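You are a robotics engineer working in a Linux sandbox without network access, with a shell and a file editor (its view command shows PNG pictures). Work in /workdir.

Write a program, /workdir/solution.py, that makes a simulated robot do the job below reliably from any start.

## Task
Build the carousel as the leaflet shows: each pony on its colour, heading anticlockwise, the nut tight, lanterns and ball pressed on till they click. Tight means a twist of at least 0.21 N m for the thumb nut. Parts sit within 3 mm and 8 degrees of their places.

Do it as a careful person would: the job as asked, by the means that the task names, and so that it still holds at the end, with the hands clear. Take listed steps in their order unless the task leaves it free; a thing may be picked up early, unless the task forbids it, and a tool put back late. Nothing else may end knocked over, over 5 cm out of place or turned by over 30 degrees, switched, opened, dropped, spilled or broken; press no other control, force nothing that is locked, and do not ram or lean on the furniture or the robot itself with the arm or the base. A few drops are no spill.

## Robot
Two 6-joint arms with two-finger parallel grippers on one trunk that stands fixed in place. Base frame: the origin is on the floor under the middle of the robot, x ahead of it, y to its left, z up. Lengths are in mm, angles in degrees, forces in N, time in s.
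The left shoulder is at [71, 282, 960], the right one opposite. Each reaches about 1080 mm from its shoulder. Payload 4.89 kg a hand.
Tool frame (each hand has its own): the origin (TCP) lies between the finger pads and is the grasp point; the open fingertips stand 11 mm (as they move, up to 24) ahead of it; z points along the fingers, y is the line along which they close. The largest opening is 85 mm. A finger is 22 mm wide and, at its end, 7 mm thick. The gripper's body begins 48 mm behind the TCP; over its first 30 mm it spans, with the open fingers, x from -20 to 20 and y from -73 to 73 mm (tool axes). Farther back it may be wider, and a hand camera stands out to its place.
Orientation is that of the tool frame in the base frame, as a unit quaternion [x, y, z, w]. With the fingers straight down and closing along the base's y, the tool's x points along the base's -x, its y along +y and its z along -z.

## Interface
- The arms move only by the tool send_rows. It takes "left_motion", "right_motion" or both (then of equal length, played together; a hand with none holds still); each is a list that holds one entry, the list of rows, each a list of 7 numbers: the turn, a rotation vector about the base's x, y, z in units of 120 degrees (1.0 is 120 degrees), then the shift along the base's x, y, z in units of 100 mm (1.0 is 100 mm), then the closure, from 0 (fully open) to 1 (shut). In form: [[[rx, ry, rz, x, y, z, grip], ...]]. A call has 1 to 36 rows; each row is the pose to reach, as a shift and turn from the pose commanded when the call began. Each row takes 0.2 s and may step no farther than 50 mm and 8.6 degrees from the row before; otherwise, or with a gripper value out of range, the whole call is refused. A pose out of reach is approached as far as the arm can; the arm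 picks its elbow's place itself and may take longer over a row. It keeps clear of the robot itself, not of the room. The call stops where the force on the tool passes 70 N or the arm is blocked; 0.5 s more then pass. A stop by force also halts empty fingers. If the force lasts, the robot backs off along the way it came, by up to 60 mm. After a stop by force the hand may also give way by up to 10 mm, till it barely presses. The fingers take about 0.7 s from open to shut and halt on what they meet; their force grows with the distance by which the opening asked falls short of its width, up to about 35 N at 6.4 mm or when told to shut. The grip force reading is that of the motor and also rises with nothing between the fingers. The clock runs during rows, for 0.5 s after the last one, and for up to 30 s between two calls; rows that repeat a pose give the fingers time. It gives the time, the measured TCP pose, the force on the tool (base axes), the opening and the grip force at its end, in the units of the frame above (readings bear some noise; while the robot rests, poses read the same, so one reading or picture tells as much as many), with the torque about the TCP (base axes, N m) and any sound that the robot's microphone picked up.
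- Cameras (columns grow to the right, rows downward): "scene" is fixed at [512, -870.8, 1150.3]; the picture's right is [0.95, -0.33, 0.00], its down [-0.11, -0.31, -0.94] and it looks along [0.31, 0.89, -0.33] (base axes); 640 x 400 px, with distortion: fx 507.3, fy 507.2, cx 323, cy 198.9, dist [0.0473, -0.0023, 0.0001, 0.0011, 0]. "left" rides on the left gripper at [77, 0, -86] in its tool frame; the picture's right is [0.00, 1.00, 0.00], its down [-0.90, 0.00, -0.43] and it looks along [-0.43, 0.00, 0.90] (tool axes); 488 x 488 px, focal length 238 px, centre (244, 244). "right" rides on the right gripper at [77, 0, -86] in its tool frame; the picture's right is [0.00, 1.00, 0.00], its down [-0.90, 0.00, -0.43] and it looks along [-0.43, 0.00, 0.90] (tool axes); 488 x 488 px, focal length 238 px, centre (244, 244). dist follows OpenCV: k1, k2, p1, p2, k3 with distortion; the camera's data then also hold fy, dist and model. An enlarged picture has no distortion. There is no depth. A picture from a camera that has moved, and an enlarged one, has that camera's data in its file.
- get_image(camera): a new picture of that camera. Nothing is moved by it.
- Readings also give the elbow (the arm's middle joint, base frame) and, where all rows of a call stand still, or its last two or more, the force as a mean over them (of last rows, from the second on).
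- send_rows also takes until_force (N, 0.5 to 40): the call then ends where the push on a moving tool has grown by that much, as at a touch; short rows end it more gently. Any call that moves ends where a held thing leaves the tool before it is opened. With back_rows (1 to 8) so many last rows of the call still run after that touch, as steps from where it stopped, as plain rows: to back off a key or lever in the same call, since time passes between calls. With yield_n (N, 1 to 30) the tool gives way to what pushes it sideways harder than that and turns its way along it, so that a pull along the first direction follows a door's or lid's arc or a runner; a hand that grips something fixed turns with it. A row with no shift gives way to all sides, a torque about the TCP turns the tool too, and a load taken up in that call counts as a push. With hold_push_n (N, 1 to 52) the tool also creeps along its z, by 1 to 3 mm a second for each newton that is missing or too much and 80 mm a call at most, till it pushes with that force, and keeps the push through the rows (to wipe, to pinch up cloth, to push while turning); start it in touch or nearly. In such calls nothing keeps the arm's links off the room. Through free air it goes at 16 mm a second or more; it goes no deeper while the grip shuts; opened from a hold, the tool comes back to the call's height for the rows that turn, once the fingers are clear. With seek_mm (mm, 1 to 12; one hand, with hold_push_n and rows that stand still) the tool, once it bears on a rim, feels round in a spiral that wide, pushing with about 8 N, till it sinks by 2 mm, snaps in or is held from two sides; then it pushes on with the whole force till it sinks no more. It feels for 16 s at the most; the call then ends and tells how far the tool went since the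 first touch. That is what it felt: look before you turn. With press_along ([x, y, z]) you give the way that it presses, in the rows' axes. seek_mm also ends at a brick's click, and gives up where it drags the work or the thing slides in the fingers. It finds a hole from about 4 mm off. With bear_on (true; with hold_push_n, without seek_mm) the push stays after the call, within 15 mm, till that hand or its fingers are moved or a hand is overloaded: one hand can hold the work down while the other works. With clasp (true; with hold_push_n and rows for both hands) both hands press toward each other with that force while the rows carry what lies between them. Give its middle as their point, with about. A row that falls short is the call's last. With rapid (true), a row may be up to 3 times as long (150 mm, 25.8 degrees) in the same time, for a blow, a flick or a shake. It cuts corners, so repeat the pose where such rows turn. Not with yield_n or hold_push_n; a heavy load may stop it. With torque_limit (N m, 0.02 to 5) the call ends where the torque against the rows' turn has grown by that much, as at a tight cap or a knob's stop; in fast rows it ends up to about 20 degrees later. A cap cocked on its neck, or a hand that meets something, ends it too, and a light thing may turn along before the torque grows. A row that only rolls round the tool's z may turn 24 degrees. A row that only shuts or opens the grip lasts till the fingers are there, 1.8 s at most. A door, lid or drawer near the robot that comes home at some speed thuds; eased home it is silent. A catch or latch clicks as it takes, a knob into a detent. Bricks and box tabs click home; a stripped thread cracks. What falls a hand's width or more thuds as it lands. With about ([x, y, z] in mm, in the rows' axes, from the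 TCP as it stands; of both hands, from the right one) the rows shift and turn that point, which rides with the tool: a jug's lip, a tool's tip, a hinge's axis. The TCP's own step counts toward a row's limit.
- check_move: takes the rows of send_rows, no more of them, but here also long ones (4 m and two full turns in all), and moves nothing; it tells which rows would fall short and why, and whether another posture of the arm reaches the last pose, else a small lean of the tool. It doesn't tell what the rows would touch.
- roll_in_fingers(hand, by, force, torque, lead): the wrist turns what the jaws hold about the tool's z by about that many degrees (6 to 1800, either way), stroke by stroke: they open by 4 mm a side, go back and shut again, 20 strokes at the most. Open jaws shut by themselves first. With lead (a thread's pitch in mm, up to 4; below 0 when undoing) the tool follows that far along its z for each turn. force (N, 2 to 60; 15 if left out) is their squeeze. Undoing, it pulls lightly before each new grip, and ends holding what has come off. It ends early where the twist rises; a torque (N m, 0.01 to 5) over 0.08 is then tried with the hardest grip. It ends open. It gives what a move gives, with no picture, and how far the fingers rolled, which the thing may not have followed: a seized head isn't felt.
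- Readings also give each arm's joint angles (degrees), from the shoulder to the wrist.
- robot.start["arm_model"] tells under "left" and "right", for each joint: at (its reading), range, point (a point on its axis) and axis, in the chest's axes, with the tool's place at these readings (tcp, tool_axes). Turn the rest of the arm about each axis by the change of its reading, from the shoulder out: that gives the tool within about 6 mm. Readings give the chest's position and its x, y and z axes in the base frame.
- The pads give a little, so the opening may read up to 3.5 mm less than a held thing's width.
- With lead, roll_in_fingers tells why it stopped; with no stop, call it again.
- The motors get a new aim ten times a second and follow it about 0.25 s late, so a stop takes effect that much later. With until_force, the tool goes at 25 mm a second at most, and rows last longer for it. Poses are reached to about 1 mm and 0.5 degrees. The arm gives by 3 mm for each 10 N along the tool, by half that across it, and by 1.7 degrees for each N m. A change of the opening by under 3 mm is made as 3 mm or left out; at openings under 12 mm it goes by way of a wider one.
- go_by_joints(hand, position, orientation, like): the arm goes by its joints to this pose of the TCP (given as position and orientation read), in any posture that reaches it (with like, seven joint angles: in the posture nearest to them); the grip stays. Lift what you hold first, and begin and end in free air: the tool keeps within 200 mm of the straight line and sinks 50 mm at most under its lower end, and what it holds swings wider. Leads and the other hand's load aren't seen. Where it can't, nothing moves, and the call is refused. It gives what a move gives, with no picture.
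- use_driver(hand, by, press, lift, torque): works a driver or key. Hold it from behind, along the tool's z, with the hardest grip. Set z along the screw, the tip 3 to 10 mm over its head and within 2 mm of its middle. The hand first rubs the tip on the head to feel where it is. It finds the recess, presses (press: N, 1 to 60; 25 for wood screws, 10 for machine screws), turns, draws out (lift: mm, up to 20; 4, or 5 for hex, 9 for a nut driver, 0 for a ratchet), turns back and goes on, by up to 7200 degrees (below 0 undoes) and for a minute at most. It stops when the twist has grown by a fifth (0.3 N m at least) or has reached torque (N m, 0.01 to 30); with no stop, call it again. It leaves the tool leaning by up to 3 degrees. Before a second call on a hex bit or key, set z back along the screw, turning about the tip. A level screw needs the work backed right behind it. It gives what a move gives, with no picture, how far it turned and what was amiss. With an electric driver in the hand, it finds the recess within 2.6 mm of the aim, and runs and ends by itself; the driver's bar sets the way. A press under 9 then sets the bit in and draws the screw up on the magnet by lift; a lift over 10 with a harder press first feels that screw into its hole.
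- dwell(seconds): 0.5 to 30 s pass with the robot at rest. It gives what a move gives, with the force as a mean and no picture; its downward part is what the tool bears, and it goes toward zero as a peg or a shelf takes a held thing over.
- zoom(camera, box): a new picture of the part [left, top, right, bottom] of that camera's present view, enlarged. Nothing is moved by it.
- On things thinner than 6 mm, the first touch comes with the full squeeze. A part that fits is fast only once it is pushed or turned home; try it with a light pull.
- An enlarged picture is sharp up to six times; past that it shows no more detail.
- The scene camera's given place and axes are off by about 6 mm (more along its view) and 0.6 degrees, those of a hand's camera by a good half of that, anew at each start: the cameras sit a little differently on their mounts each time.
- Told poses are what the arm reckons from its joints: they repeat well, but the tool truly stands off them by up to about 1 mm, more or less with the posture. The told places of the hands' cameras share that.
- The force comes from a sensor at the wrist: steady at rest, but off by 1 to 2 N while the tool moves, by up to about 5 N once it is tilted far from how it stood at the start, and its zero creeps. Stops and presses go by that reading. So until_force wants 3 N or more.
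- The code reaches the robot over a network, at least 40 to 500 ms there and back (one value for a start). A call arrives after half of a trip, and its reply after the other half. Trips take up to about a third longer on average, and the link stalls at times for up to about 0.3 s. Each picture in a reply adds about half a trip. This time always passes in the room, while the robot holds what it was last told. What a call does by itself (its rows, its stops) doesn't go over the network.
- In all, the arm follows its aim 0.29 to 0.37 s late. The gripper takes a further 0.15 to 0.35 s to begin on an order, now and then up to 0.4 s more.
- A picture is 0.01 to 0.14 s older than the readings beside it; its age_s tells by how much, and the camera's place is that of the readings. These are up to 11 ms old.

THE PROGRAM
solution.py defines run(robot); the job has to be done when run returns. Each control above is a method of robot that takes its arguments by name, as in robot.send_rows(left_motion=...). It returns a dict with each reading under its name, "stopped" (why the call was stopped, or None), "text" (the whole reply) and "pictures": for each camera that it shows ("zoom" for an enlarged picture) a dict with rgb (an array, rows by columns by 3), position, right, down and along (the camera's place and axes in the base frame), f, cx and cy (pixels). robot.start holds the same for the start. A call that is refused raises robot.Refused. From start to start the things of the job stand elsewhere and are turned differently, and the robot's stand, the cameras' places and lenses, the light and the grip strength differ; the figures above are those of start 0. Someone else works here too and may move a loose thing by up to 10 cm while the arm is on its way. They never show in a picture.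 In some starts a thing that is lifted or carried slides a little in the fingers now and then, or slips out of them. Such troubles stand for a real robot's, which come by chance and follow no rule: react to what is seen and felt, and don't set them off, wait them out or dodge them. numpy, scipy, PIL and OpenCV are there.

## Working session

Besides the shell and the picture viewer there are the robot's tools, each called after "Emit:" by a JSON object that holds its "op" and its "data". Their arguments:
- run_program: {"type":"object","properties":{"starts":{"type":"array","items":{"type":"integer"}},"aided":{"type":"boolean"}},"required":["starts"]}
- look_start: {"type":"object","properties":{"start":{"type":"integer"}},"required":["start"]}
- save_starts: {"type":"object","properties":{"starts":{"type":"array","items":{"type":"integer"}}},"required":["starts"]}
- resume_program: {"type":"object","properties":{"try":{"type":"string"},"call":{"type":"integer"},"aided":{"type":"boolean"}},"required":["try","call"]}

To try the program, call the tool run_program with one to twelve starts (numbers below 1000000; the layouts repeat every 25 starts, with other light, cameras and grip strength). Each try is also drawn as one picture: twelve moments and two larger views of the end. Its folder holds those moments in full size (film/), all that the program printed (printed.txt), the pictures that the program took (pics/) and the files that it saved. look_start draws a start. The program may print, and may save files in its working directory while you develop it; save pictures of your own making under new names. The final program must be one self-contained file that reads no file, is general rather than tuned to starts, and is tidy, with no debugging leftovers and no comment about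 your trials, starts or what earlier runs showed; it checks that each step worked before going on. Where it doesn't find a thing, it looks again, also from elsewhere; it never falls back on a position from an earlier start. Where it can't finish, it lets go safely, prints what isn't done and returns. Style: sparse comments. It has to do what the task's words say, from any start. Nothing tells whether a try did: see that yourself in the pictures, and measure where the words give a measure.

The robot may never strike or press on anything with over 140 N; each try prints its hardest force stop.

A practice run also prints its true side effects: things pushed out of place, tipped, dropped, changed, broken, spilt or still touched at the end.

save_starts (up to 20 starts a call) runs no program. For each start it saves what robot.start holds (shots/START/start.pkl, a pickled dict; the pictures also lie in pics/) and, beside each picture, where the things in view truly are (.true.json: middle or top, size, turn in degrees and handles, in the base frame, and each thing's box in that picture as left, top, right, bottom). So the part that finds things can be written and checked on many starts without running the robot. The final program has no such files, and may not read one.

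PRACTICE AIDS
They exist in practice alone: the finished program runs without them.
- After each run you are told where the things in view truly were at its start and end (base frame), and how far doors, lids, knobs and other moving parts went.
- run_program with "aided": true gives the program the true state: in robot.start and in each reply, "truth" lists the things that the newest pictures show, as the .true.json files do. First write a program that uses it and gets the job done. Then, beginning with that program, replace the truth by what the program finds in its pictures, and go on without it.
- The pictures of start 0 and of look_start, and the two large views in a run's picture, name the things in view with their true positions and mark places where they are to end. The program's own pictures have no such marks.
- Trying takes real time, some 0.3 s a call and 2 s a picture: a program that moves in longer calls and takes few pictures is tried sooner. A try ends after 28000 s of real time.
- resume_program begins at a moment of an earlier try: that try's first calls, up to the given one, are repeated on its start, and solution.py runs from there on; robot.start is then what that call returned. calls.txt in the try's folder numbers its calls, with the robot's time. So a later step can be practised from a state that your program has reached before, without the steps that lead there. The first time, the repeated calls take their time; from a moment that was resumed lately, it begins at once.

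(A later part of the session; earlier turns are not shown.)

Emit:
{"op": "run_program", "data": {"starts": [149,142,148,169,150,154,136,137,139,140,143,145]}}

```text
start 149: the program ran to its end; ended at 1349 s after 609 calls; force stops 0; side effects: none; picture: runs/030_start149/film.png
truly, at the start (base frame, mm): carousel deck middle [810.0, -10.0, 861.0], turned -90.0 degrees; pink pony middle [830.0, 280.0, 803.0], turned -90.0 degrees; blue pony middle [895.0, 375.0, 803.0], turned -90.0 degrees; yellow pony middle [830.0, 185.0, 803.0], turned -90.0 degrees; green pony middle [895.0, 185.0, 803.0], turned -90.0 degrees; orange pony middle [830.0, 375.0, 803.0], turned -90.0 degrees; purple pony middle [895.0, 280.0, 803.0], turned -90.0 degrees; teal column drum middle [622.0, -160.0, 754.0], turned 15.0 degrees; white column drum middle [652.0, 92.0, 765.0], turned -142.0 degrees; purple column drum middle [625.0, -91.0, 760.0], turned 94.0 degrees; orange column drum middle [953.0, -138.0, 760.0], turned 94.0 degrees; striped canopy middle [823.0, -389.0, 774.0], turned -104.0 degrees; canopy collar middle [634.0, -357.0, 752.0], turned -79.0 degrees; toy lantern middle [721.0, 323.0, 759.0], turned 26.0 degrees; toy lantern middle [669.0, 449.0, 748.0], turned 45.0 degrees; toy lantern middle [782.0, 133.0, 759.0], turned -9.0 degrees
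truly, at the end (base frame, mm): carousel deck middle [810.0, -10.0, 861.0], turned -90.0 degrees; pink pony middle [744.0, -10.0, 829.0], turned -90.0 degrees; blue pony middle [777.0, -67.0, 829.0], turned -30.0 degrees; yellow pony middle [843.0, -68.0, 829.0], turned 30.0 degrees; green pony middle [876.0, -11.0, 829.0], turned 89.0 degrees; orange pony middle [844.0, 46.0, 829.0], turned 150.0 degrees; purple pony middle [777.0, 47.0, 829.0], turned -150.0 degrees; teal column drum middle [810.0, -11.0, 791.0], turned 29.0 degrees; white column drum middle [810.0, -11.0, 819.0], turned -140.0 degrees; purple column drum middle [810.0, -11.0, 847.0], turned 92.0 degrees; orange column drum middle [810.0, -10.0, 875.0], turned 111.0 degrees; striped canopy middle [810.0, -11.0, 912.0], turned -30.0 degrees; canopy collar middle [810.0, -11.0, 940.0], turned -125.0 degrees; toy lantern middle [810.0, -101.0, 794.0], turned -179.0 degrees; toy lantern middle [889.0, 35.0, 794.0], turned 89.0 degrees; toy lantern middle [731.0, -56.0, 794.0], turned 152.0 degrees
[67 123] [] [809.  -10.4 776.8]
[609 1349] end 8

start 142: the program ran to its end; ended at 1428 s after 600 calls; force stops 0; side effects: none; picture: runs/030_start142/film.png
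truly, at the start (base frame, mm): carousel deck middle [810.0, -10.0, 861.0], turned -90.0 degrees; pink pony middle [830.0, 280.0, 803.0], turned -90.0 degrees; blue pony middle [895.0, 375.0, 803.0], turned -90.0 degrees; yellow pony middle [830.0, 185.0, 803.0], turned -90.0 degrees; green pony middle [895.0, 185.0, 803.0], turned -90.0 degrees; orange pony middle [830.0, 375.0, 803.0], turned -90.0 degrees; purple pony middle [895.0, 280.0, 803.0], turned -90.0 degrees; teal column drum middle [667.0, -30.0, 765.0], turned -50.0 degrees; white column drum middle [654.0, -95.0, 765.0], turned -123.0 degrees; purple column drum middle [931.0, -159.0, 765.0], turned -41.0 degrees; orange column drum middle [628.0, 30.0, 760.0], turned 21.0 degrees; striped canopy middle [825.0, -347.0, 774.0], turned 85.0 degrees; canopy collar middle [634.0, -259.0, 752.0], turned 62.0 degrees; toy lantern middle [936.0, 453.0, 748.0], turned 19.0 degrees; toy lantern middle [680.0, 389.0, 759.0], turned 19.0 degrees; toy lantern middle [798.0, 172.0, 759.0], turned -23.0 degrees
truly, at the end (base frame, mm): carousel deck middle [809.0, -10.0, 861.0], turned -90.0 degrees; pink pony middle [743.0, -10.0, 829.0], turned -90.0 degrees; blue pony middle [777.0, -67.0, 829.0], turned -30.0 degrees; yellow pony middle [843.0, -67.0, 829.0], turned 30.0 degrees; green pony middle [875.0, -10.0, 829.0], turned 91.0 degrees; orange pony middle [842.0, 47.0, 829.0], turned 151.0 degrees; purple pony middle [776.0, 47.0, 829.0], turned -150.0 degrees; teal column drum middle [809.0, -10.0, 791.0], turned -26.0 degrees; white column drum middle [809.0, -10.0, 819.0], turned -109.0 degrees; purple column drum middle [809.0, -10.0, 847.0], turned -25.0 degrees; orange column drum middle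 [809.0, -10.0, 875.0], turned 29.0 degrees; striped canopy middle [810.0, -10.0, 912.0], turned 105.0 degrees; canopy collar middle [809.0, -11.0, 940.0], turned 4.0 degrees; toy lantern middle [730.0, 35.0, 794.0], turned 80.0 degrees; toy lantern middle [888.0, 36.0, 794.0], turned 147.0 degrees; toy lantern middle [731.0, -56.0, 794.0], turned 173.0 degrees
[67 128] [] [810.1 -10.1 777.5]
[600 1428] end 8

start 148: the program ran to its end; ended at 2140 s after 861 calls; force stops 0; side effects: none; picture: runs/030_start148/film.png
truly, at the start (base frame, mm): carousel deck middle [860.0, 40.0, 861.0], turned -90.0 degrees; pink pony middle [880.0, 330.0, 803.0], turned -90.0 degrees; blue pony middle [945.0, 425.0, 803.0], turned -90.0 degrees; yellow pony middle [880.0, 235.0, 803.0], turned -90.0 degrees; green pony middle [945.0, 235.0, 803.0], turned -90.0 degrees; orange pony middle [880.0, 425.0, 803.0], turned -90.0 degrees; purple pony middle [945.0, 330.0, 803.0], turned -90.0 degrees; teal column drum middle [692.0, 8.0, 765.0], turned 173.0 degrees; white column drum middle [666.0, 110.0, 754.0], turned -24.0 degrees; purple column drum middle [1004.0, -11.0, 760.0], turned 82.0 degrees; orange column drum middle [706.0, -66.0, 765.0], turned 121.0 degrees; striped canopy middle [913.0, -324.0, 774.0], turned -168.0 degrees; canopy collar middle [738.0, -200.0, 756.0], turned 89.0 degrees; toy lantern middle [785.0, 483.0, 748.0], turned 16.0 degrees; toy lantern middle [978.0, 485.0, 748.0], turned 1.0 degrees; toy lantern middle [863.0, 184.0, 759.0], turned 86.0 degrees
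truly, at the end (base frame, mm): carousel deck middle [861.0, 38.0, 861.0], turned -89.0 degrees; pink pony middle [795.0, 36.0, 829.0], turned -88.0 degrees; blue pony middle [830.0, -20.0, 829.0], turned -28.0 degrees; yellow pony middle [896.0, -19.0, 829.0], turned 32.0 degrees; green pony middle [927.0, 40.0, 829.0], turned 91.0 degrees; orange pony middle [893.0, 96.0, 829.0], turned 151.0 degrees; purple pony middle [827.0, 94.0, 829.0], turned -148.0 degrees; teal column drum middle [862.0, 37.0, 791.0], turned -168.0 degrees; white column drum middle [861.0, 37.0, 819.0], turned -16.0 degrees; purple column drum middle [862.0, 37.0, 847.0], turned 57.0 degrees; orange column drum middle [861.0, 37.0, 875.0], turned 132.0 degrees; striped canopy middle [861.0, 37.0, 912.0], turned -151.0 degrees; canopy collar middle [862.0, 37.0, 940.0], turned 89.0 degrees; toy lantern middle [784.0, -10.0, 794.0], turned 31.0 degrees; toy lantern middle [781.0, 81.0, 794.0], turned -42.0 degrees; toy lantern middle [859.0, 129.0, 794.0], turned 61.0 degrees
[67 156] [] [859.4  40.4 777.1]
lantern 6: the lantern cannot be reached
lantern 6: the lantern cannot be reached
orange pony: stopped in row 6 (left hand): the held thing left the tool; the commanded pose is now the measured one
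pink pony: stopped in row 7 (left hand): the held thing left the tool; the commanded pose is now the measured one
[861 2139] end 8

start 169: the program ran to its end; ended at 1377 s after 601 calls; force stops 0; side effects: none; picture: runs/030_start169/film.png
truly, at the start (base frame, mm): carousel deck middle [875.0, -14.0, 861.0], turned -89.0 degrees; pink pony middle [890.0, 276.0, 803.0], turned -89.0 degrees; blue pony middle [954.0, 372.0, 803.0], turned -89.0 degrees; yellow pony middle [892.0, 181.0, 803.0], turned -89.0 degrees; green pony middle [957.0, 183.0, 803.0], turned -89.0 degrees; orange pony middle [889.0, 371.0, 803.0], turned -89.0 degrees; purple pony middle [955.0, 278.0, 803.0], turned -89.0 degrees; teal column drum middle [892.0, -176.0, 765.0], turned -89.0 degrees; white column drum middle [655.0, -4.0, 754.0], turned 150.0 degrees; purple column drum middle [794.0, -155.0, 765.0], turned -87.0 degrees; orange column drum middle [733.0, -22.0, 765.0], turned 171.0 degrees; striped canopy middle [883.0, -357.0, 774.0], turned 6.0 degrees; canopy collar middle [744.0, -261.0, 756.0], turned -89.0 degrees; toy lantern middle [848.0, 415.0, 759.0], turned 116.0 degrees; toy lantern middle [779.0, 285.0, 759.0], turned -129.0 degrees; toy lantern middle [819.0, 164.0, 759.0], turned -142.0 degrees
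truly, at the end (base frame, mm): carousel deck middle [874.0, -14.0, 861.0], turned -89.0 degrees; pink pony middle [809.0, -15.0, 829.0], turned -89.0 degrees; blue pony middle [843.0, -72.0, 829.0], turned -28.0 degrees; yellow pony middle [909.0, -70.0, 829.0], turned 31.0 degrees; green pony middle [940.0, -12.0, 829.0], turned 90.0 degrees; orange pony middle [906.0, 44.0, 829.0], turned 151.0 degrees; purple pony middle [840.0, 43.0, 829.0], turned -148.0 degrees; teal column drum middle [875.0, -14.0, 791.0], turned -71.0 degrees; white column drum middle [875.0, -14.0, 819.0], turned 137.0 degrees; purple column drum middle [874.0, -13.0, 847.0], turned -76.0 degrees; orange column drum middle [874.0, -13.0, 875.0], turned 160.0 degrees; striped canopy middle [874.0, -14.0, 912.0], turned 29.0 degrees; canopy collar middle [875.0, -14.0, 940.0], turned -104.0 degrees; toy lantern middle [796.0, -61.0, 794.0], turned -53.0 degrees; toy lantern middle [954.0, -58.0, 794.0], turned -134.0 degrees; toy lantern middle [952.0, 33.0, 794.0], turned 111.0 degrees
[67 129] [] [875.1 -14.4 776.7]
lantern 2: the lantern is not in the fingers
[601 1377] end 8

start 150: the program ran to its end; ended at 1425 s after 599 calls; force stops 0; side effects: none; picture: runs/030_start150/film.png
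truly, at the start (base frame, mm): carousel deck middle [860.0, -10.0, 861.0], turned -90.0 degrees; pink pony middle [880.0, 280.0, 803.0], turned -90.0 degrees; blue pony middle [945.0, 375.0, 803.0], turned -90.0 degrees; yellow pony middle [880.0, 185.0, 803.0], turned -90.0 degrees; green pony middle [945.0, 185.0, 803.0], turned -90.0 degrees; orange pony middle [880.0, 375.0, 803.0], turned -90.0 degrees; purple pony middle [945.0, 280.0, 803.0], turned -90.0 degrees; teal column drum middle [980.0, -151.0, 765.0], turned 165.0 degrees; white column drum middle [666.0, 50.0, 754.0], turned 53.0 degrees; purple column drum middle [804.0, -171.0, 765.0], turned -178.0 degrees; orange column drum middle [740.0, -152.0, 765.0], turned 26.0 degrees; striped canopy middle [942.0, -350.0, 774.0], turned -4.0 degrees; canopy collar middle [746.0, -275.0, 756.0], turned -123.0 degrees; toy lantern middle [764.0, 446.0, 748.0], turned -141.0 degrees; toy lantern middle [914.0, 266.0, 759.0], turned 177.0 degrees; toy lantern middle [796.0, 144.0, 759.0], turned -169.0 degrees
truly, at the end (base frame, mm): carousel deck middle [860.0, -11.0, 861.0], turned -90.0 degrees; pink pony middle [794.0, -11.0, 829.0], turned -90.0 degrees; blue pony middle [827.0, -68.0, 829.0], turned -30.0 degrees; yellow pony middle [893.0, -68.0, 829.0], turned 30.0 degrees; green pony middle [926.0, -11.0, 829.0], turned 90.0 degrees; orange pony middle [893.0, 47.0, 829.0], turned 150.0 degrees; purple pony middle [827.0, 46.0, 829.0], turned -150.0 degrees; teal column drum middle [860.0, -11.0, 791.0], turned 165.0 degrees; white column drum middle [860.0, -11.0, 819.0], turned 55.0 degrees; purple column drum middle [860.0, -11.0, 847.0], turned -165.0 degrees; orange column drum middle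 [860.0, -11.0, 875.0], turned 30.0 degrees; striped canopy middle [860.0, -11.0, 912.0], turned 15.0 degrees; canopy collar middle [860.0, -11.0, 940.0], turned -128.0 degrees; toy lantern middle [939.0, -56.0, 794.0], turned -117.0 degrees; toy lantern middle [860.0, -102.0, 794.0], turned 177.0 degrees; toy lantern middle [939.0, 35.0, 794.0], turned 94.0 degrees
[67 131] [] [860.3 -11.5 777.1]
[599 1425] end 8

start 154: the program ran to its end; ended at 1703 s after 710 calls; force stops 0; side effects: none; picture: runs/030_start154/film.png
truly, at the start (base frame, mm): carousel deck middle [860.0, -10.0, 861.0], turned -90.0 degrees; pink pony middle [880.0, 280.0, 803.0], turned -90.0 degrees; blue pony middle [945.0, 375.0, 803.0], turned -90.0 degrees; yellow pony middle [880.0, 185.0, 803.0], turned -90.0 degrees; green pony middle [945.0, 185.0, 803.0], turned -90.0 degrees; orange pony middle [880.0, 375.0, 803.0], turned -90.0 degrees; purple pony middle [945.0, 280.0, 803.0], turned -90.0 degrees; teal column drum middle [656.0, 39.0, 757.0], turned 92.0 degrees; white column drum middle [662.0, -70.0, 754.0], turned -117.0 degrees; purple column drum middle [894.0, -159.0, 765.0], turned -49.0 degrees; orange column drum middle [706.0, -135.0, 765.0], turned 61.0 degrees; striped canopy middle [849.0, -400.0, 774.0], turned 87.0 degrees; canopy collar middle [684.0, -260.0, 752.0], turned 90.0 degrees; toy lantern middle [757.0, 221.0, 759.0], turned 22.0 degrees; toy lantern middle [823.0, 342.0, 759.0], turned 55.0 degrees; toy lantern middle [818.0, 148.0, 759.0], turned -5.0 degrees
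truly, at the end (base frame, mm): carousel deck middle [858.0, -9.0, 861.0], turned -90.0 degrees; pink pony middle [792.0, -10.0, 829.0], turned -90.0 degrees; blue pony middle [826.0, -67.0, 829.0], turned -29.0 degrees; yellow pony middle [892.0, -66.0, 829.0], turned 30.0 degrees; green pony middle [924.0, -9.0, 829.0], turned 90.0 degrees; orange pony middle [890.0, 48.0, 829.0], turned 151.0 degrees; purple pony middle [824.0, 48.0, 829.0], turned -150.0 degrees; teal column drum middle [858.0, -9.0, 791.0], turned -102.0 degrees; white column drum middle [858.0, -9.0, 819.0], turned -121.0 degrees; purple column drum middle [858.0, -9.0, 847.0], turned -51.0 degrees; orange column drum middle [858.0, -9.0, 875.0], turned 79.0 degrees; striped canopy middle [858.0, -10.0, 912.0], turned 121.0 degrees; canopy collar middle [858.0, -9.0, 940.0], turned 109.0 degrees; toy lantern middle [857.0, 82.0, 794.0], turned 151.0 degrees; toy lantern middle [779.0, 36.0, 794.0], turned 119.0 degrees; toy lantern middle [937.0, -54.0, 794.0], turned -134.0 degrees
[67 145] [] [859.3  -9.6 777.2]
lantern 1: the lantern is not in the fingers
purple pony: the purple pony does not go on
[710 1703] end 8

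start 136: the program ran to its end; ended at 1552 s after 659 calls; force stops 0; side effects: none; picture: runs/030_start136/film.png
truly, at the start (base frame, mm): carousel deck middle [810.0, -10.0, 861.0], turned -90.0 degrees; pink pony middle [830.0, 280.0, 803.0], turned -90.0 degrees; blue pony middle [895.0, 375.0, 803.0], turned -90.0 degrees; yellow pony middle [830.0, 185.0, 803.0], turned -90.0 degrees; green pony middle [895.0, 185.0, 803.0], turned -90.0 degrees; orange pony middle [830.0, 375.0, 803.0], turned -90.0 degrees; purple pony middle [895.0, 280.0, 803.0], turned -90.0 degrees; teal column drum middle [952.0, -112.0, 760.0], turned 177.0 degrees; white column drum middle [624.0, 54.0, 760.0], turned -40.0 degrees; purple column drum middle [813.0, -159.0, 765.0], turned -133.0 degrees; orange column drum middle [952.0, -181.0, 760.0], turned 85.0 degrees; striped canopy middle [879.0, -406.0, 774.0], turned 44.0 degrees; canopy collar middle [663.0, -266.0, 756.0], turned -112.0 degrees; toy lantern middle [704.0, 308.0, 759.0], turned 34.0 degrees; toy lantern middle [708.0, 384.0, 759.0], turned 65.0 degrees; toy lantern middle [825.0, 132.0, 759.0], turned -57.0 degrees
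truly, at the end (base frame, mm): carousel deck middle [809.0, -11.0, 861.0], turned -90.0 degrees; pink pony middle [743.0, -10.0, 829.0], turned -90.0 degrees; blue pony middle [776.0, -68.0, 829.0], turned -30.0 degrees; yellow pony middle [842.0, -68.0, 829.0], turned 30.0 degrees; green pony middle [875.0, -11.0, 829.0], turned 89.0 degrees; orange pony middle [843.0, 46.0, 829.0], turned 150.0 degrees; purple pony middle [777.0, 46.0, 829.0], turned -150.0 degrees; teal column drum middle [810.0, -11.0, 791.0], turned 171.0 degrees; white column drum middle [809.0, -11.0, 819.0], turned -42.0 degrees; purple column drum middle [809.0, -11.0, 847.0], turned -139.0 degrees; orange column drum middle [809.0, -11.0, 875.0], turned 78.0 degrees; striped canopy middle [810.0, -11.0, 912.0], turned 59.0 degrees; canopy collar middle [810.0, -10.0, 940.0], turned -101.0 degrees; toy lantern middle [888.0, 34.0, 794.0], turned 122.0 degrees; toy lantern middle [888.0, -57.0, 794.0], turned -136.0 degrees; toy lantern middle [731.0, 35.0, 794.0], turned 107.0 degrees
[67 133] [] [808.5 -10.1 777.4]
green pony: the green pony does not go on
[659 1552] end 8

start 137: the program ran to its end; ended at 1533 s after 606 calls; force stops 0; side effects: none; picture: runs/030_start137/film.png
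truly, at the start (base frame, mm): carousel deck middle [810.0, 40.0, 861.0], turned -90.0 degrees; pink pony middle [830.0, 330.0, 803.0], turned -90.0 degrees; blue pony middle [895.0, 425.0, 803.0], turned -90.0 degrees; yellow pony middle [830.0, 235.0, 803.0], turned -90.0 degrees; green pony middle [895.0, 235.0, 803.0], turned -90.0 degrees; orange pony middle [830.0, 425.0, 803.0], turned -90.0 degrees; purple pony middle [895.0, 330.0, 803.0], turned -90.0 degrees; teal column drum middle [879.0, -123.0, 765.0], turned -41.0 degrees; white column drum middle [650.0, -112.0, 765.0], turned -139.0 degrees; purple column drum middle [625.0, -1.0, 760.0], turned 63.0 degrees; orange column drum middle [666.0, 64.0, 765.0], turned 72.0 degrees; striped canopy middle [843.0, -340.0, 774.0], turned 115.0 degrees; canopy collar middle [675.0, -205.0, 756.0], turned -90.0 degrees; toy lantern middle [774.0, 504.0, 748.0], turned -117.0 degrees; toy lantern middle [595.0, 337.0, 748.0], turned -149.0 degrees; toy lantern middle [780.0, 205.0, 759.0], turned -115.0 degrees
truly, at the end (base frame, mm): carousel deck middle [810.0, 40.0, 861.0], turned -90.0 degrees; pink pony middle [744.0, 41.0, 829.0], turned -90.0 degrees; blue pony middle [777.0, -16.0, 829.0], turned -30.0 degrees; yellow pony middle [843.0, -17.0, 829.0], turned 30.0 degrees; green pony middle [876.0, 40.0, 829.0], turned 91.0 degrees; orange pony middle [844.0, 97.0, 829.0], turned 149.0 degrees; purple pony middle [777.0, 98.0, 829.0], turned -150.0 degrees; teal column drum middle [810.0, 40.0, 791.0], turned -18.0 degrees; white column drum middle [811.0, 40.0, 819.0], turned -122.0 degrees; purple column drum middle [811.0, 40.0, 847.0], turned 56.0 degrees; orange column drum middle [810.0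, 40.0, 875.0], turned 70.0 degrees; striped canopy middle [810.0, 41.0, 912.0], turned 117.0 degrees; canopy collar middle [811.0, 40.0, 940.0], turned -138.0 degrees; toy lantern middle [811.0, 131.0, 794.0], turned 165.0 degrees; toy lantern middle [889.0, 86.0, 794.0], turned 60.0 degrees; toy lantern middle [732.0, 86.0, 794.0], turned 47.0 degrees
[67 143] [] [810.4  40.4 776.8]
[606 1533] end 8

start 139: the program ran to its end; ended at 1355 s after 549 calls; force stops 0; side effects: none; picture: runs/030_start139/film.png
truly, at the start (base frame, mm): carousel deck middle [810.0, -60.0, 861.0], turned -90.0 degrees; pink pony middle [830.0, 230.0, 803.0], turned -90.0 degrees; blue pony middle [895.0, 325.0, 803.0], turned -90.0 degrees; yellow pony middle [830.0, 135.0, 803.0], turned -90.0 degrees; green pony middle [895.0, 135.0, 803.0], turned -90.0 degrees; orange pony middle [830.0, 325.0, 803.0], turned -90.0 degrees; purple pony middle [895.0, 230.0, 803.0], turned -90.0 degrees; teal column drum middle [606.0, -17.0, 754.0], turned -87.0 degrees; white column drum middle [647.0, -153.0, 765.0], turned -150.0 degrees; purple column drum middle [909.0, -205.0, 765.0], turned 43.0 degrees; orange column drum middle [781.0, -206.0, 765.0], turned 61.0 degrees; striped canopy middle [844.0, -444.0, 774.0], turned -83.0 degrees; canopy collar middle [621.0, -397.0, 745.0], turned -172.0 degrees; toy lantern middle [654.0, 292.0, 759.0], turned -82.0 degrees; toy lantern middle [780.0, 252.0, 759.0], turned 161.0 degrees; toy lantern middle [796.0, 118.0, 759.0], turned -24.0 degrees
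truly, at the end (base frame, mm): carousel deck middle [809.0, -60.0, 861.0], turned -91.0 degrees; pink pony middle [743.0, -60.0, 829.0], turned -91.0 degrees; blue pony middle [775.0, -117.0, 829.0], turned -30.0 degrees; yellow pony middle [841.0, -118.0, 829.0], turned 29.0 degrees; green pony middle [875.0, -61.0, 829.0], turned 89.0 degrees; orange pony middle [843.0, -4.0, 829.0], turned 149.0 degrees; purple pony middle [777.0, -3.0, 829.0], turned -151.0 degrees; teal column drum middle [809.0, -60.0, 791.0], turned -98.0 degrees; white column drum middle [809.0, -60.0, 819.0], turned -150.0 degrees; purple column drum middle [808.0, -60.0, 847.0], turned 33.0 degrees; orange column drum middle [808.0, -61.0, 875.0], turned 65.0 degrees; striped canopy middle [808.0, -61.0, 912.0], turned -61.0 degrees; canopy collar middle [809.0, -61.0, 940.0], turned -150.0 degrees; toy lantern middle [887.0, -107.0, 794.0], turned -137.0 degrees; toy lantern middle [731.0, -14.0, 794.0], turned 78.0 degrees; toy lantern middle [729.0, -105.0, 794.0], turned -90.0 degrees
[67 140] [] [809.6 -60.3 776.7]
[549 1355] end 8

start 140: the program ran to its end; ended at 1475 s after 622 calls; force stops 0; side effects: none; picture: runs/030_start140/film.png
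truly, at the start (base frame, mm): carousel deck middle [810.0, -10.0, 861.0], turned -90.0 degrees; pink pony middle [830.0, 280.0, 803.0], turned -90.0 degrees; blue pony middle [895.0, 375.0, 803.0], turned -90.0 degrees; yellow pony middle [830.0, 185.0, 803.0], turned -90.0 degrees; green pony middle [895.0, 185.0, 803.0], turned -90.0 degrees; orange pony middle [830.0, 375.0, 803.0], turned -90.0 degrees; purple pony middle [895.0, 280.0, 803.0], turned -90.0 degrees; teal column drum middle [605.0, -160.0, 754.0], turned 73.0 degrees; white column drum middle [649.0, -45.0, 765.0], turned 121.0 degrees; purple column drum middle [919.0, -158.0, 765.0], turned 44.0 degrees; orange column drum middle [822.0, -160.0, 765.0], turned 95.0 degrees; striped canopy middle [846.0, -394.0, 774.0], turned 53.0 degrees; canopy collar middle [664.0, -275.0, 756.0], turned 110.0 degrees; toy lantern middle [605.0, 181.0, 748.0], turned 15.0 degrees; toy lantern middle [729.0, 337.0, 759.0], turned 6.0 degrees; toy lantern middle [741.0, 148.0, 759.0], turned 30.0 degrees
truly, at the end (base frame, mm): carousel deck middle [810.0, -11.0, 861.0], turned -90.0 degrees; pink pony middle [744.0, -10.0, 829.0], turned -90.0 degrees; blue pony middle [777.0, -67.0, 829.0], turned -30.0 degrees; yellow pony middle [843.0, -68.0, 829.0], turned 30.0 degrees; green pony middle [876.0, -11.0, 829.0], turned 89.0 degrees; orange pony middle [844.0, 47.0, 829.0], turned 151.0 degrees; purple pony middle [778.0, 47.0, 829.0], turned -151.0 degrees; teal column drum middle [811.0, -11.0, 791.0], turned 98.0 degrees; white column drum middle [811.0, -11.0, 819.0], turned 137.0 degrees; purple column drum middle [810.0, -10.0, 847.0], turned 28.0 degrees; orange column drum middle [811.0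, -11.0, 875.0], turned 86.0 degrees; striped canopy middle [811.0, -10.0, 912.0], turned 120.0 degrees; canopy collar middle [810.0, -10.0, 940.0], turned 123.0 degrees; toy lantern middle [889.0, 35.0, 794.0], turned -150.0 degrees; toy lantern middle [889.0, -56.0, 794.0], turned -114.0 degrees; toy lantern middle [810.0, -102.0, 794.0], turned -57.0 degrees
[67 131] [] [810.1 -10.4 777.1]
[622 1475] end 8

start 143: the program ran to its end; ended at 1738 s after 644 calls; force stops 0; side effects: none; picture: runs/030_start143/film.png
truly, at the start (base frame, mm): carousel deck middle [815.0, -56.0, 861.0], turned -90.0 degrees; pink pony middle [835.0, 234.0, 803.0], turned -90.0 degrees; blue pony middle [900.0, 329.0, 803.0], turned -90.0 degrees; yellow pony middle [835.0, 139.0, 803.0], turned -90.0 degrees; green pony middle [900.0, 139.0, 803.0], turned -90.0 degrees; orange pony middle [835.0, 329.0, 803.0], turned -90.0 degrees; purple pony middle [900.0, 234.0, 803.0], turned -90.0 degrees; teal column drum middle [610.0, -151.0, 757.0], turned 81.0 degrees; white column drum middle [646.0, -102.0, 765.0], turned -91.0 degrees; purple column drum middle [707.0, -212.0, 765.0], turned -116.0 degrees; orange column drum middle [630.0, -41.0, 760.0], turned -176.0 degrees; striped canopy middle [890.0, -405.0, 774.0], turned 171.0 degrees; canopy collar middle [702.0, -350.0, 756.0], turned -113.0 degrees; toy lantern middle [604.0, 304.0, 748.0], turned 1.0 degrees; toy lantern middle [681.0, 246.0, 759.0], turned -24.0 degrees; toy lantern middle [742.0, 93.0, 759.0], turned 71.0 degrees
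truly, at the end (base frame, mm): carousel deck middle [815.0, -56.0, 861.0], turned -90.0 degrees; pink pony middle [749.0, -55.0, 829.0], turned -90.0 degrees; blue pony middle [781.0, -113.0, 829.0], turned -30.0 degrees; yellow pony middle [848.0, -113.0, 829.0], turned 30.0 degrees; green pony middle [881.0, -56.0, 829.0], turned 89.0 degrees; orange pony middle [848.0, 1.0, 829.0], turned 150.0 degrees; purple pony middle [782.0, 2.0, 829.0], turned -151.0 degrees; teal column drum middle [815.0, -55.0, 791.0], turned 3.0 degrees; white column drum middle [815.0, -56.0, 819.0], turned -90.0 degrees; purple column drum middle [815.0, -55.0, 847.0], turned -100.0 degrees; orange column drum middle [815.0, -56.0, 875.0], turned -165.0 degrees; striped canopy middle [815.0, -56.0, 912.0], turned 179.0 degrees; canopy collar middle [815.0, -56.0, 940.0], turned -93.0 degrees; toy lantern middle [893.0, -102.0, 794.0], turned -180.0 degrees; toy lantern middle [815.0, 35.0, 794.0], turned 178.0 degrees; toy lantern middle [894.0, -11.0, 794.0], turned 124.0 degrees
[67 162] [] [815.3 -56.1 777.2]
canopy: stopped in row 6 (right hand): the held thing left the tool; the commanded pose is now the measured one
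[644 1738] end 8

start 145: the program ran to its end; ended at 1452 s after 596 calls; force stops 0; side effects: none; picture: runs/030_start145/film.png
truly, at the start (base frame, mm): carousel deck middle [810.0, 40.0, 861.0], turned -90.0 degrees; pink pony middle [830.0, 330.0, 803.0], turned -90.0 degrees; blue pony middle [895.0, 425.0, 803.0], turned -90.0 degrees; yellow pony middle [830.0, 235.0, 803.0], turned -90.0 degrees; green pony middle [895.0, 235.0, 803.0], turned -90.0 degrees; orange pony middle [830.0, 425.0, 803.0], turned -90.0 degrees; purple pony middle [895.0, 330.0, 803.0], turned -90.0 degrees; teal column drum middle [626.0, 76.0, 760.0], turned -131.0 degrees; white column drum middle [651.0, -68.0, 765.0], turned 98.0 degrees; purple column drum middle [739.0, -101.0, 765.0], turned 114.0 degrees; orange column drum middle [824.0, -109.0, 765.0], turned -46.0 degrees; striped canopy middle [896.0, -288.0, 774.0], turned -178.0 degrees; canopy collar middle [675.0, -205.0, 756.0], turned -90.0 degrees; toy lantern middle [663.0, 454.0, 759.0], turned -79.0 degrees; toy lantern middle [933.0, 490.0, 748.0], turned -137.0 degrees; toy lantern middle [791.0, 201.0, 759.0], turned 31.0 degrees
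truly, at the end (base frame, mm): carousel deck middle [810.0, 40.0, 861.0], turned -90.0 degrees; pink pony middle [744.0, 40.0, 829.0], turned -90.0 degrees; blue pony middle [777.0, -18.0, 829.0], turned -30.0 degrees; yellow pony middle [843.0, -17.0, 829.0], turned 30.0 degrees; green pony middle [876.0, 39.0, 829.0], turned 90.0 degrees; orange pony middle [843.0, 97.0, 829.0], turned 150.0 degrees; purple pony middle [777.0, 97.0, 829.0], turned -150.0 degrees; teal column drum middle [810.0, 40.0, 791.0], turned -137.0 degrees; white column drum middle [810.0, 40.0, 819.0], turned 119.0 degrees; purple column drum middle [810.0, 39.0, 847.0], turned 127.0 degrees; striped canopy middle [810.0, 40.0, 912.0], turned -180.0 degrees; canopy collar middle [810.0, 40.0, 940.0], turned -63.0 degrees; toy lantern middle [889.0, -6.0, 794.0], turned -151.0 degrees; toy lantern middle [810.0, -51.0, 794.0], turned -159.0 degrees; toy lantern middle [810.0, 131.0, 794.0], turned -148.0 degrees; toy lantern middle [731.0, 85.0, 794.0], turned 79.0 degrees
[67 134] [] [809.8  38.4 777.3]
[596 1452] end 8
```

```bash
cd /workdir; grep -v "play\| fit " runs/030_start148/log.txt | cut -c1-200 | awk '/STATE lantern 5/{f=1} f{print} /STATE lantern 6/{exit}'
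```

```text
[324 814] STATE lantern 5
[403 962]  sighting lantern 0.86 (array([977. , 485.2, 747.1]), array([1., 0., 0.]))
[412 992]  sighting lantern 0.87 (array([976.7, 499.3, 747.2]), array([1., 0., 0.]))
[418 1003] PICK lantern left merit 2.26 open 30/16 STAGE ok True lean -96 tcp [-21.2   0.2   8.3]
[426 1031]  released
[429 1042]  sighting lantern 0.00 False
[429 1042] PICK lantern left merit 2.50 open 30/16  ok False lean 17 tcp [-12.   -0.2  36.2]
[431 1048]  sighting lantern 0.18 (array([636.5, -89.5, 748.1]), array([1. , 0.2, 0. ]))
[437 1059] PICK lantern left merit 2.40 open 30/16  ok True lean 21 tcp [-13.1   0.9  35.1]
[443 1073]    !! the left tool went since the first touch: [-1.1, -0.1, -7.9] / heard: snap
[443 1073]  INSERT lantern h 2.0 click True
[445 1078]  released
[446 1078] STATE lantern 6
```

```bash
cd /workdir && for s in 154 136; do echo == $s; p=$([ $s = 154 ] && echo purple || echo green); awk "/PICK $p pony/{f=1} f{print} /STATE $p pony/{exit}" runs/030_start$s/log.txt | grep -v "sighting" | cut -c1-190 | head -48; done
```

```text
== 154
[428 989] PICK purple pony left merit 3.43 open 26/12  ok True lean -7 tcp [ -0.3  -0.4 105.5]
[429 994]   l play 17  at [826.4  47.4 908.6] err [ 0.5  0.3 -0.1] f [-0.3 -0.3  0. ] w 11.5 
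[430 994]  fit look_in_hand purple pony 0.69 [-0.9 -0.9  0.7] [ 0.1  0.3 -0.1]
[431 994]  fit fit_deck carousel 0.77 [-0.5 -0.5 -0.2] [ 0.2 -0.2 -0.1]
[432 997]   l play 4  at [826.   47.8 896.1] err [ 0.1 -0.   0.1] f [-0.2 -0.4 -0.2] w 11.5 
[433 998]   l play 3  at [825.9  48.  896. ] err [ 0.   0.2 -0. ] f [-0.4 -0.3 -0.2] w 11.5 
[434 1000]   l play 16 {'until_force': 3} at [825.3  47.6 892.8] err [-0.6 -0.2 14.8] f [-0.5 -0.3 -0.1] w 11.5 stopped in row 6 (left hand): the force on the tool changed by as much as was 
[435 1002]   l play 3  at [825.3  47.5 897.8] err [ 0.  -0.1 -0.2] f [ 0.1  0.2 -0.3] w 11.5 
[436 1002]  fit look_in_hand purple pony 0.67 [-0.   0.8  0. ] [0.2 0.1 0.1]
[437 1002]  fit fit_deck carousel 0.76 [ 0.1  0.  -0.2] [ 0.1 -0.2 -0. ]
[438 1004]   l play 3  at [825.3  47.9 896.9] err [-0.5  0.4  0.9] f [-0.2  0.  -0.4] w 11.5 
[439 1006]   l play 17 {'until_force': 3} at [826.   46.8 893.9] err [ 0.2 -0.7 15.9] f [-0.1  0.3 -0.4] w 11.5 stopped in row 5 (left hand): the force on the tool changed by as much as was 
[440 1008]   l play 3  at [826.   47.1 897.8] err [ 0.   0.3 -0.2] f [-0.2  0.  -0.7] w 11.5 
[441 1008]  fit look_in_hand purple pony 0.67 [-1.   0.2  0.2] [0.2 0.4 0. ]
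[442 1008]  fit fit_deck carousel 0.77 [-0.1 -0.1 -0.1] [ 0.2 -0.2  0. ]
[443 1010]   l play 3  at [827.4  47.7 895.6] err [-0.5  0.2 -0.2] f [-0.2 -0.2 -0.3] w 11.5 
[444 1012]   l play 16 {'until_force': 3} at [827.7  47.8 894. ] err [-0.2  0.3 16.2] f [-0.3  0.   0.1] w 11.5 stopped in row 5 (left hand): the force on the tool changed by as much as was 
[445 1014]   l play 3  at [827.6  48.  897.5] err [-0.1  0.2 -0.3] f [ 0.1 -0.3 -0.4] w 11.5 
[446 1014]  fit look_in_hand purple pony 0.69 [-0.1 -0.  -0.1] [-0.1  0.1  0.2]
[447 1014]  fit fit_deck carousel 0.76 [ 0.2  0.1 -0.3] [ 0.2 -0.3  0. ]
[448 1016]   l play 3  at [826.4  49.4 896.7] err [ 0.4 -0.   0.8] f [-0.1 -0.6 -0.3] w 11.5 
[449 1018]   l play 17 {'until_force': 3} at [826.1  49.1 892.6] err [ 0.1 -0.3 14.7] f [-0.3 -0.7 -0.7] w 11.5 stopped in row 6 (left hand): the force on the tool changed by as much as was 
[450 1020]   l play 3  at [826.3  49.2 898.3] err [0.2 0.1 0.4] f [ 0.  -0.2 -0.7] w 11.5 
[451 1020]  fit look_in_hand purple pony 0.68 [-0.3  0.1 -0.1] [-0.   0.1 -0. ]
[452 1020]  fit fit_deck carousel 0.77 [-0.2 -0.  -0.3] [ 0.2 -0.3 -0. ]
[453 1022]   l play 3  at [823.7  47.6 896.3] err [-0.1  0.4  0.3] f [ 0.  -0.1 -0.2] w 11.5 
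[454 1024]   l play 17 {'until_force': 3} at [823.7  47.7 894. ] err [-0.1  0.5 16. ] f [ 0.4 -0.2  0.7] w 11.5 stopped in row 5 (left hand): the force on the tool changed by as much as was 
[455 1026]   l play 3  at [823.8  47.7 897.8] err [ 0.1  0.  -0.2] f [-0.2 -0.3 -0.4] w 11.5 
[456 1026]  fit look_in_hand purple pony 0.68 [-0.2 -0.2  0.2] [-0.   0.1  0. ]
[457 1026]  fit fit_deck carousel 0.78 [ 0.1  0.1 -0.2] [ 0.1 -0.2 -0. ]
[458 1028]   l play 3  at [825.5  44.8 895.9] err [-0.5 -0.6  0.1] f [-0.3 -0.2 -0.4] w 11.5 
[459 1030]   l play 17 {'until_force': 3} at [826.3  45.5 893.8] err [ 0.3  0.1 16. ] f [-0.1 -0.1 -0.1] w 11.5 stopped in row 5 (left hand): the force on the tool changed by as much as was 
[460 1031]   l play 3  at [825.4  45.1 898. ] err [-0.9 -0.4  0.2] f [ 0.1 -0.4 -0.4] w 11.5 
[461 1031]  fit look_in_hand purple pony 0.67 [0.2 0.4 0. ] [ 0.  -0.1  0.1]
[462 1031]  fit fit_deck carousel 0.78 [ 0.1  0.3 -0.2] [ 0.2 -0.3  0. ]
[463 1034]   l play 6  at [825.4  45.  922.1] err [ 0.  -0.1  0.1] f [-0.2 -0.4 -0.7] w 11.5 
[464 1038]   l play 14  at [770.2 328.5 993.9] err [0.3 0.4 0.1] f [ 0.4 -0.9 -0.5] w 11.5 
[465 1041]   r play 10  at [ 560.  -200.  1090.2] err [0.  0.  0.2] f [-1.4 -0.2 -1. ] w 25.9 
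[469 1041]  fit fit_deck carousel 0.71 [ 2.3  2.  -0.6] [ 0.1 -0.2  0.2]
[470 1046]   r play 10  at [ 449.9 -440.2 1069.4] err [-0.1 -0.2 -0.6] f [ 0.1  0.2 -0.3] w 25.9 
[471 1051]   l play 19  at [ 720.8 -152.6  871.4] err [ 0.5 -0.7 -0.4] f [ 0.5 -0.2 -0.6] w 11.5 
[472 1051]  fit look_in_hand purple pony 0.73 [-0.8 -1.5  0.2] [-0.4  0.   0.3]
[473 1053]   l play 3  at [ 720.7 -151.3  860.2] err [-0.3 -0.1 -0.4] f [ 0.2 -0.2 -0.1] w 11.5 
[474 1055]   l play 14 {'until_force': 3} at [ 720.9 -151.   857. ] err [0.2 0.3 8.8] f [ 0.2 -0.2  0.5] w 11.5 stopped in row 8 (left hand): the force on the tool changed by as much as was 
[475 1057]   l play 4  at [ 720.9 -151.   857. ] err [0. 0. 0.] f [ 0.3 -0.3  0.2] w 25.9 
[476 1060]   l play 8  at [ 725.8 -142.   936.4] err [-0.3 -0.2  0.1] f [ 0.2  0.  -0.6] w 25.9 
[476 1060]  released
[478 1066]   l play 24  at [ 790.6  113.9 1011.3] err [-0.2  0.2  0.1] f [-0.3  0.2 -0.2] w 25.9 
== 136
[329 797] PICK green pony left merit 2.65 open 26/12  ok True lean 42 tcp [  6.5  -0.4 104.6]
[332 808]   l play 41  at [875.6  -3.1 908.2] err [0.1 0.1 0.2] f [-3.4  3.1 -0.8] w 11.5 
[333 808]  fit look_in_hand green pony 0.62 [-1.2  2.3 -0.6] [1.8 0.2 0. ]
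[334 808]  fit fit_deck carousel 0.77 [ 0.5 -0.5  0.4] [ 0.2 -0.1 -0.1]
[335 810]   l play 3  at [876.4  -2.1 896.6] err [-0.4  0.8  0.2] f [-3.   2.5 -0.1] w 11.5 
[336 812]   l play 3  at [877.1  -3.  896.4] err [ 0.3 -0.1 -0. ] f [-3.8  2.5 -0.4] w 11.5 
[337 814]   l play 16 {'until_force': 3} at [877.   -3.1 893.3] err [ 0.2 -0.2 14.9] f [-2.7  1.8 -0.5] w 11.5 stopped in row 6 (left hand): the force on the tool changed by as much as was a
[338 815]   l play 3  at [877.1  -3.  898.2] err [ 0.1  0.1 -0.2] f [-3.   2.2 -1. ] w 11.5 
[339 815]  fit look_in_hand green pony 0.61 [-0.3  0.1 -0.3] [ 0.   0.1 -0. ]
[340 815]  fit fit_deck carousel 0.77 [-0.1  0.2  0.1] [ 0.2 -0.  -0. ]
[341 817]   l play 3  at [877.1  -3.  897.1] err [ 0.3 -0.3  0.3] f [-2.7  2.7 -0.9] w 11.5 
[342 819]   l play 17 {'until_force': 3} at [877.   -3.2 893.4] err [ 0.2 -0.5 14.6] f [-3.3  2.2  0.5] w 11.5 stopped in row 7 (left hand): the force on the tool changed by as much as was a
[343 820]   l play 3  at [877.1  -3.2 898.1] err [ 0.1  0.  -0.7] f [-2.7  1.7 -1.2] w 11.5 
[344 820]  fit look_in_hand green pony 0.63 [ 0.2  0.  -0.4] [-0.1 -0.2 -0. ]
[345 820]  fit fit_deck carousel 0.77 [-0.   0.2  0.2] [ 0.2 -0.   0. ]
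[346 822]   l play 3  at [878.2  -2.2 897.5] err [-0.8  0.5  0.3] f [-3.   1.9 -1.6] w 11.5 
[347 824]   l play 17 {'until_force': 3} at [878.6  -2.6 893.2] err [-0.4  0.1 14. ] f [-2.7  2.   0.5] w 11.5 stopped in row 7 (left hand): the force on the tool changed by as much as was a
[348 826]   l play 3  at [878.6  -2.7 899.5] err [ 0.  -0.1  0.3] f [-3.3  2.2 -1.3] w 11.5 
[349 826]  fit look_in_hand green pony 0.62 [ 0.5 -0.1 -0.4] [-0.1 -0.2 -0. ]
[350 826]  fit fit_deck carousel 0.76 [ 0.1 -0.1  0.1] [ 0.1 -0.   0. ]
[351 828]   l play 3  at [877.1  -1.2 897.1] err [ 0.2 -0.4 -0.5] f [-2.4  2.  -0.9] w 11.5 
[352 830]   l play 16 {'until_force': 3} at [876.8  -0.6 892.5] err [-0.1  0.2 12.9] f [-3.   2.5 -1. ] w 11.5 stopped in row 7 (left hand): the force on the tool changed by as much as was a
[353 831]   l play 3  at [876.8  -0.4 899.7] err [0.  0.2 0.1] f [-2.3  3.3 -1.5] w 11.5 
[354 831]  fit look_in_hand green pony 0.64 [-0.2 -0.4 -0.6] [-0.   0.2 -0.3]
[355 831]  fit fit_deck carousel 0.77 [ 0.1 -0.3  0.3] [ 0.1 -0.1  0. ]
[356 833]   l play 3  at [875.3  -3.3 898.4] err [ 0.5 -0.6  0.2] f [-2.4  3.1 -1. ] w 11.5 
[357 836]   l play 17 {'until_force': 3} at [874.9  -3.2 893.2] err [ 0.1 -0.5 13. ] f [-3.2  1.5  0.1] w 11.5 stopped in row 7 (left hand): the force on the tool changed by as much as was a
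[358 837]   l play 3  at [875.3  -3.1 899.7] err [ 0.4  0.1 -0.4] f [-2.5  2.  -0.4] w 11.5 
[359 837]  fit look_in_hand green pony 0.64 [ 0.1 -0.3 -0.6] [-0.  -0.2 -0.2]
[360 837]  fit fit_deck carousel 0.78 [-0.2  0.  -0. ] [ 0.2 -0.1  0. ]
[361 839]   l play 3  at [876.1  -4.8 899. ] err [-0.9 -0.4  0.3] f [-2.9  2.  -0.9] w 11.5 
[362 841]   l play 17 {'until_force': 3} at [876.5  -4.4 893.1] err [-0.5  0.  12.4] f [-3.   2.8  0.1] w 11.5 stopped in row 8 (left hand): the force on the tool changed by as much as was a
[363 843]   l play 3  at [876.8  -4.4 901.2] err [0.3 0.  0.5] f [-3.3  2.7 -1.4] w 11.5 
[364 843]  fit look_in_hand green pony 0.65 [ 0.2  0.4 -0.4] [-0.1 -0.  -0. ]
[365 843]  fit fit_deck carousel 0.77 [0.  0.4 0.3] [ 0.2 -0.1  0. ]
[366 845]   l play 6  at [876.9  -4.2 924.5] err [ 0.1  0.2 -0.7] f [-2.5  2.4 -1.8] w 11.5 
[367 849]   l play 16  at [720.4 336.8 997.6] err [-0.4 -0.3  0.5] f [-2.9  1.5 -1.5] w 11.5 
[368 852]   r play 10  at [ 560.  -199.2 1089.7] err [ 0.   0.8 -0.3] f [-0.7 -0.8 -0.9] w 30.4 
[372 852]  fit fit_deck carousel 0.75 [-2.   0.8 -1.2] [ 0. -0.  0.]
[373 856]   r play 10  at [ 450.1 -440.7 1070.3] err [ 0.1 -0.7  0.3] f [-0.2 -0.1 -0.6] w 30.4 
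[374 861]   l play 19  at [ 670.5 -142.2  874.6] err [ 0.4  0.7 -0.6] f [-2.8  2.5 -0.9] w 11.5 
[375 861]  fit look_in_hand green pony 0.55 [ 0.4 -0.3  0.1] [-0.  -0.1 -0.2]
[376 863]   l play 3  at [ 670.1 -142.9  864.7] err [ 0.3 -0.3  0.6] f [-2.9  3.2 -0.3] w 11.5 
[377 866]   l play 14 {'until_force': 3} at [ 670.  -143.2  856.4] err [-0.1 -0.3  3.7] f [-3.2  1.8  0.6] w 11.5 stopped in row 12 (left hand): the force on the tool changed by as much as w
[378 868]   l play 4  at [ 670.  -143.2  856.4] err [0. 0. 0.] f [-3.   2.1 -0.4] w 26.2 
[379 870]   l play 8  at [681.7 -89.5 914.6] err [-0.2  0.2 -0.1] f [-3.1  2.1 -1.9] w 26.2 
[379 870]  released
[380 875]   l play 18  at [ 750.4  100.7 1011.4] err [ 0.2 -0.2 -0. ] f [-0.5  0.3 -0.4] w 26.2 
```

```bash
cd /workdir && for s in 154 136; do echo == $s; p=$([ $s = 154 ] && echo purple || echo green); awk "/PICK $p pony/{n++} n==2{print} /STATE $p pony/{exit}" runs/030_start$s/log.txt | grep -v "sighting" | cut -c1-170 | head -22;  echo ..; grep -B14 -m1 "PICK $p pony" runs/030_start$s/log.txt | cut -c1-170; done
```

```text
== 154
[521 1130] PICK purple pony left merit 3.42 open 26/12  ok True lean -7 tcp [ -0.2  -1.9 107.5]
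[522 1135]   l play 20  at [826.3  50.3 910.8] err [-0.4  0.4  0. ] f [-0.4  0.   0. ] w 11.5 
[523 1135]  fit look_in_hand purple pony 0.66 [-0.6  0.5 -0.3] [-0.   0.2  0.2]
[524 1135]  fit fit_deck carousel 0.77 [-2.1 -1.9 -0.1] [ 0.2 -0.1 -0.3]
[525 1138]   l play 4  at [825.8  47.2 899.2] err [ 0.8 -0.4  0.1] f [-0.3  0.   0.1] w 11.5 
[526 1140]   l play 3  at [824.6  47.8 899. ] err [-0.4  0.2 -0.1] f [-0.5 -0.1  0.1] w 11.5 
[527 1143]   l play 16 {'until_force': 3} at [824.8  47.4 884.8] err [-0.2 -0.2  3.7] f [-0.6 -0.4  0.5] w 11.5 stopped in row 15 (left hand): the force on the tool chang
[527 1143]  INSERT purple pony h -0.3 click False
[528 1145]   l play 4  at [824.8  47.4 884.9] err [0.  0.  0.1] f [-0.5  0.1  0.1] w 25.9 
[529 1148]   l play 8  at [815.9  51.  964.6] err [ 0.4 -0.   0.3] f [-0.3 -0.3 -0.5] w 26.3 
[529 1148]  released
[530 1148]  fit sight_on_post purple pony 0.53 [ 0.5 -1.8  1.6] [-1.8 -1.4 -0.1]
[530 1148] STATE purple pony
..
[417 967]   l play 4  at [883.7 -69.4 887.5] err [0.  0.1 0. ] f [-2.5 -0.2  0. ] w 25.9 
[418 970]   l play 8  at [838.4 -81.2 952.1] err [-0.1 -0.4 -0.4] f [-2.3 -0.1 -0.6] w 25.9 
[418 970]  released
[419 970]  fit sight_on_post yellow pony 0.80 [0.1 0.  0. ] [ 0.4 -0.3 -0.2]
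[419 970] STATE yellow pony
[421 978]   l play 23  at [934.2 275.9 936.9] err [0.1 0.2 0.5] f [-0.5  0.2  0. ] w 26.3 
[422 978]  sighting purple pony 0.65 (array([944.6, 278.9, 803.5]), array([ 0., -0.,  1.]))
[422 978]  fit look_again purple pony 0.64 [0.5 0.5 0.6] [0.2 0.1 0.3]
[423 981]   l play 4  at [938.7 276.4 907.1] err [ 0.3 -0.1 -0.2] f [-0.6  0.3  0.1] w 25.9 
[424 983]   l play 5  at [940.6 277.8 881.6] err [-0.7  0.3  0.1] f [-0.3  0.2  0.2] w 25.9 
[425 985]   l play 6 {'until_force': 5} at [944.1 278.4 856.8] err [ 0.   0.1 -0.8] f [-0.4  0.  -0.2] w 25.9 
[426 987]   l play 4  at [944.1 278.3 856.9] err [ 0.  -0.1  0.1] f [-0.4  0.  -0.3] w 11.5 
[427 989]   l play 6  at [944.1 278.2 881.5] err [ 0.  -0.1  0.6] f [-0.6  0.3 -0.4] w 11.5 
[428 989]  fit look_in_hand purple pony 0.65 [-0.5  0.1  0.8] [ 0.4 -0.   0.2]
[428 989] PICK purple pony left merit 3.43 open 26/12  ok True lean -7 tcp [ -0.3  -0.4 105.5]
== 136
[421 932] PICK green pony right merit 3.21 open 26/12  ok True lean -7 tcp [ -0.4   1.2 107.1]
[422 937]   r play 19  at [872.1  -9.8 910.4] err [-0.2 -0.1 -0.2] f [-0.1 -0.7 -0.6] w 11.5 
[423 937]  fit look_in_hand green pony 0.57 [ 0.  -0.3  0.5] [-0.3 -0.1  0.1]
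[424 937]  fit fit_deck carousel 0.77 [ 0.9 -1.6  0.6] [ 0.1 -0.  -0. ]
[425 939]   r play 4  at [873.7 -11.4 897.7] err [ 0.2  0.1 -0.4] f [-0.7 -0.9 -0.6] w 11.5 
[426 941]   r play 3  at [873.1 -12.  897.8] err [-0.4 -0.5 -0.3] f [-0.6 -0.7 -0.7] w 11.5 
[427 944]   r play 16 {'until_force': 3} at [873.3 -11.5 883.6] err [-0.2 -0.   3.5] f [0.3 0.2 0.2] w 11.5 stopped in row 15 (right hand): the force on the tool changed 
[427 944]  INSERT green pony h -0.5 click False
[428 946]   r play 4  at [873.3 -11.5 883.6] err [0. 0. 0.] f [ 0.2 -0.2 -0.3] w 26.2 
[429 949]   r play 8  at [866.4 -17.7 963.4] err [-0.3  0.4  0.3] f [-0.2 -0.3 -1.3] w 26.2 
[429 949]  released
[430 949]  fit sight_on_post green pony 0.41 [ 0.1 -0.  -1.9] [-0.3  0.1 -0.1]
[430 949] STATE green pony
..
[317 774]  released
[318 774]  fit sight_on_post lantern 0.76 [0.  0.1 0.6] [ 0.2  0.1 -0.1]
[318 774] STATE lantern 6
[319 776]   l play 4  at [ 450.7  440.1 1070.2] err [0.1 0.  0. ] f [-0.6  0.3 -0.7] w 25.5 
[320 781]   r play 20  at [ 449.6 -440.1 1069.6] err [-0.4 -0.1 -0.4] f [ 0.3 -0.1 -0.5] w 30.4 
[322 787]   l play 23  at [878.7 128.1 916.5] err [-0.  -0.   0.4] f [ 0.  -0.5 -2.6] w 25.5 
[323 787]  sighting green pony 0.00 False
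[323 787]  fit look_again green pony 0.73 [-0.5 -0.8  0. ] [0.  0.1 0.5]
[324 790]   l play 4  at [883.6 146.7 893.4] err [-0.6  0.3 -0.4] f [ 0.3 -0.9 -1.1] w 25.5 
[325 791]   l play 5  at [889.2 162.4 874.5] err [ 0.6 -0.8  0.1] f [-0.3 -0.4 -1.1] w 25.5 
[326 793]   l play 6 {'until_force': 5} at [892.4 178.6 856.5] err [-0.3 -0.1 -0.1] f [-0.5 -0.9 -0.9] w 25.5 
[327 795]   l play 4  at [892.4 178.6 856.5] err [0. 0. 0.] f [-0.5 -0.8 -0.8] w 11.5 
[328 797]   l play 6  at [892.6 178.5 880.4] err [ 0.2 -0.1 -0.1] f [-0.5  0.5 -2.5] w 11.5 
[329 797]  fit look_in_hand green pony 0.58 [0.1 0.5 0.1] [ 0.1 -0.6 -0.7]
[329 797] PICK green pony left merit 2.65 open 26/12  ok True lean 42 tcp [  6.5  -0.4 104.6]
```

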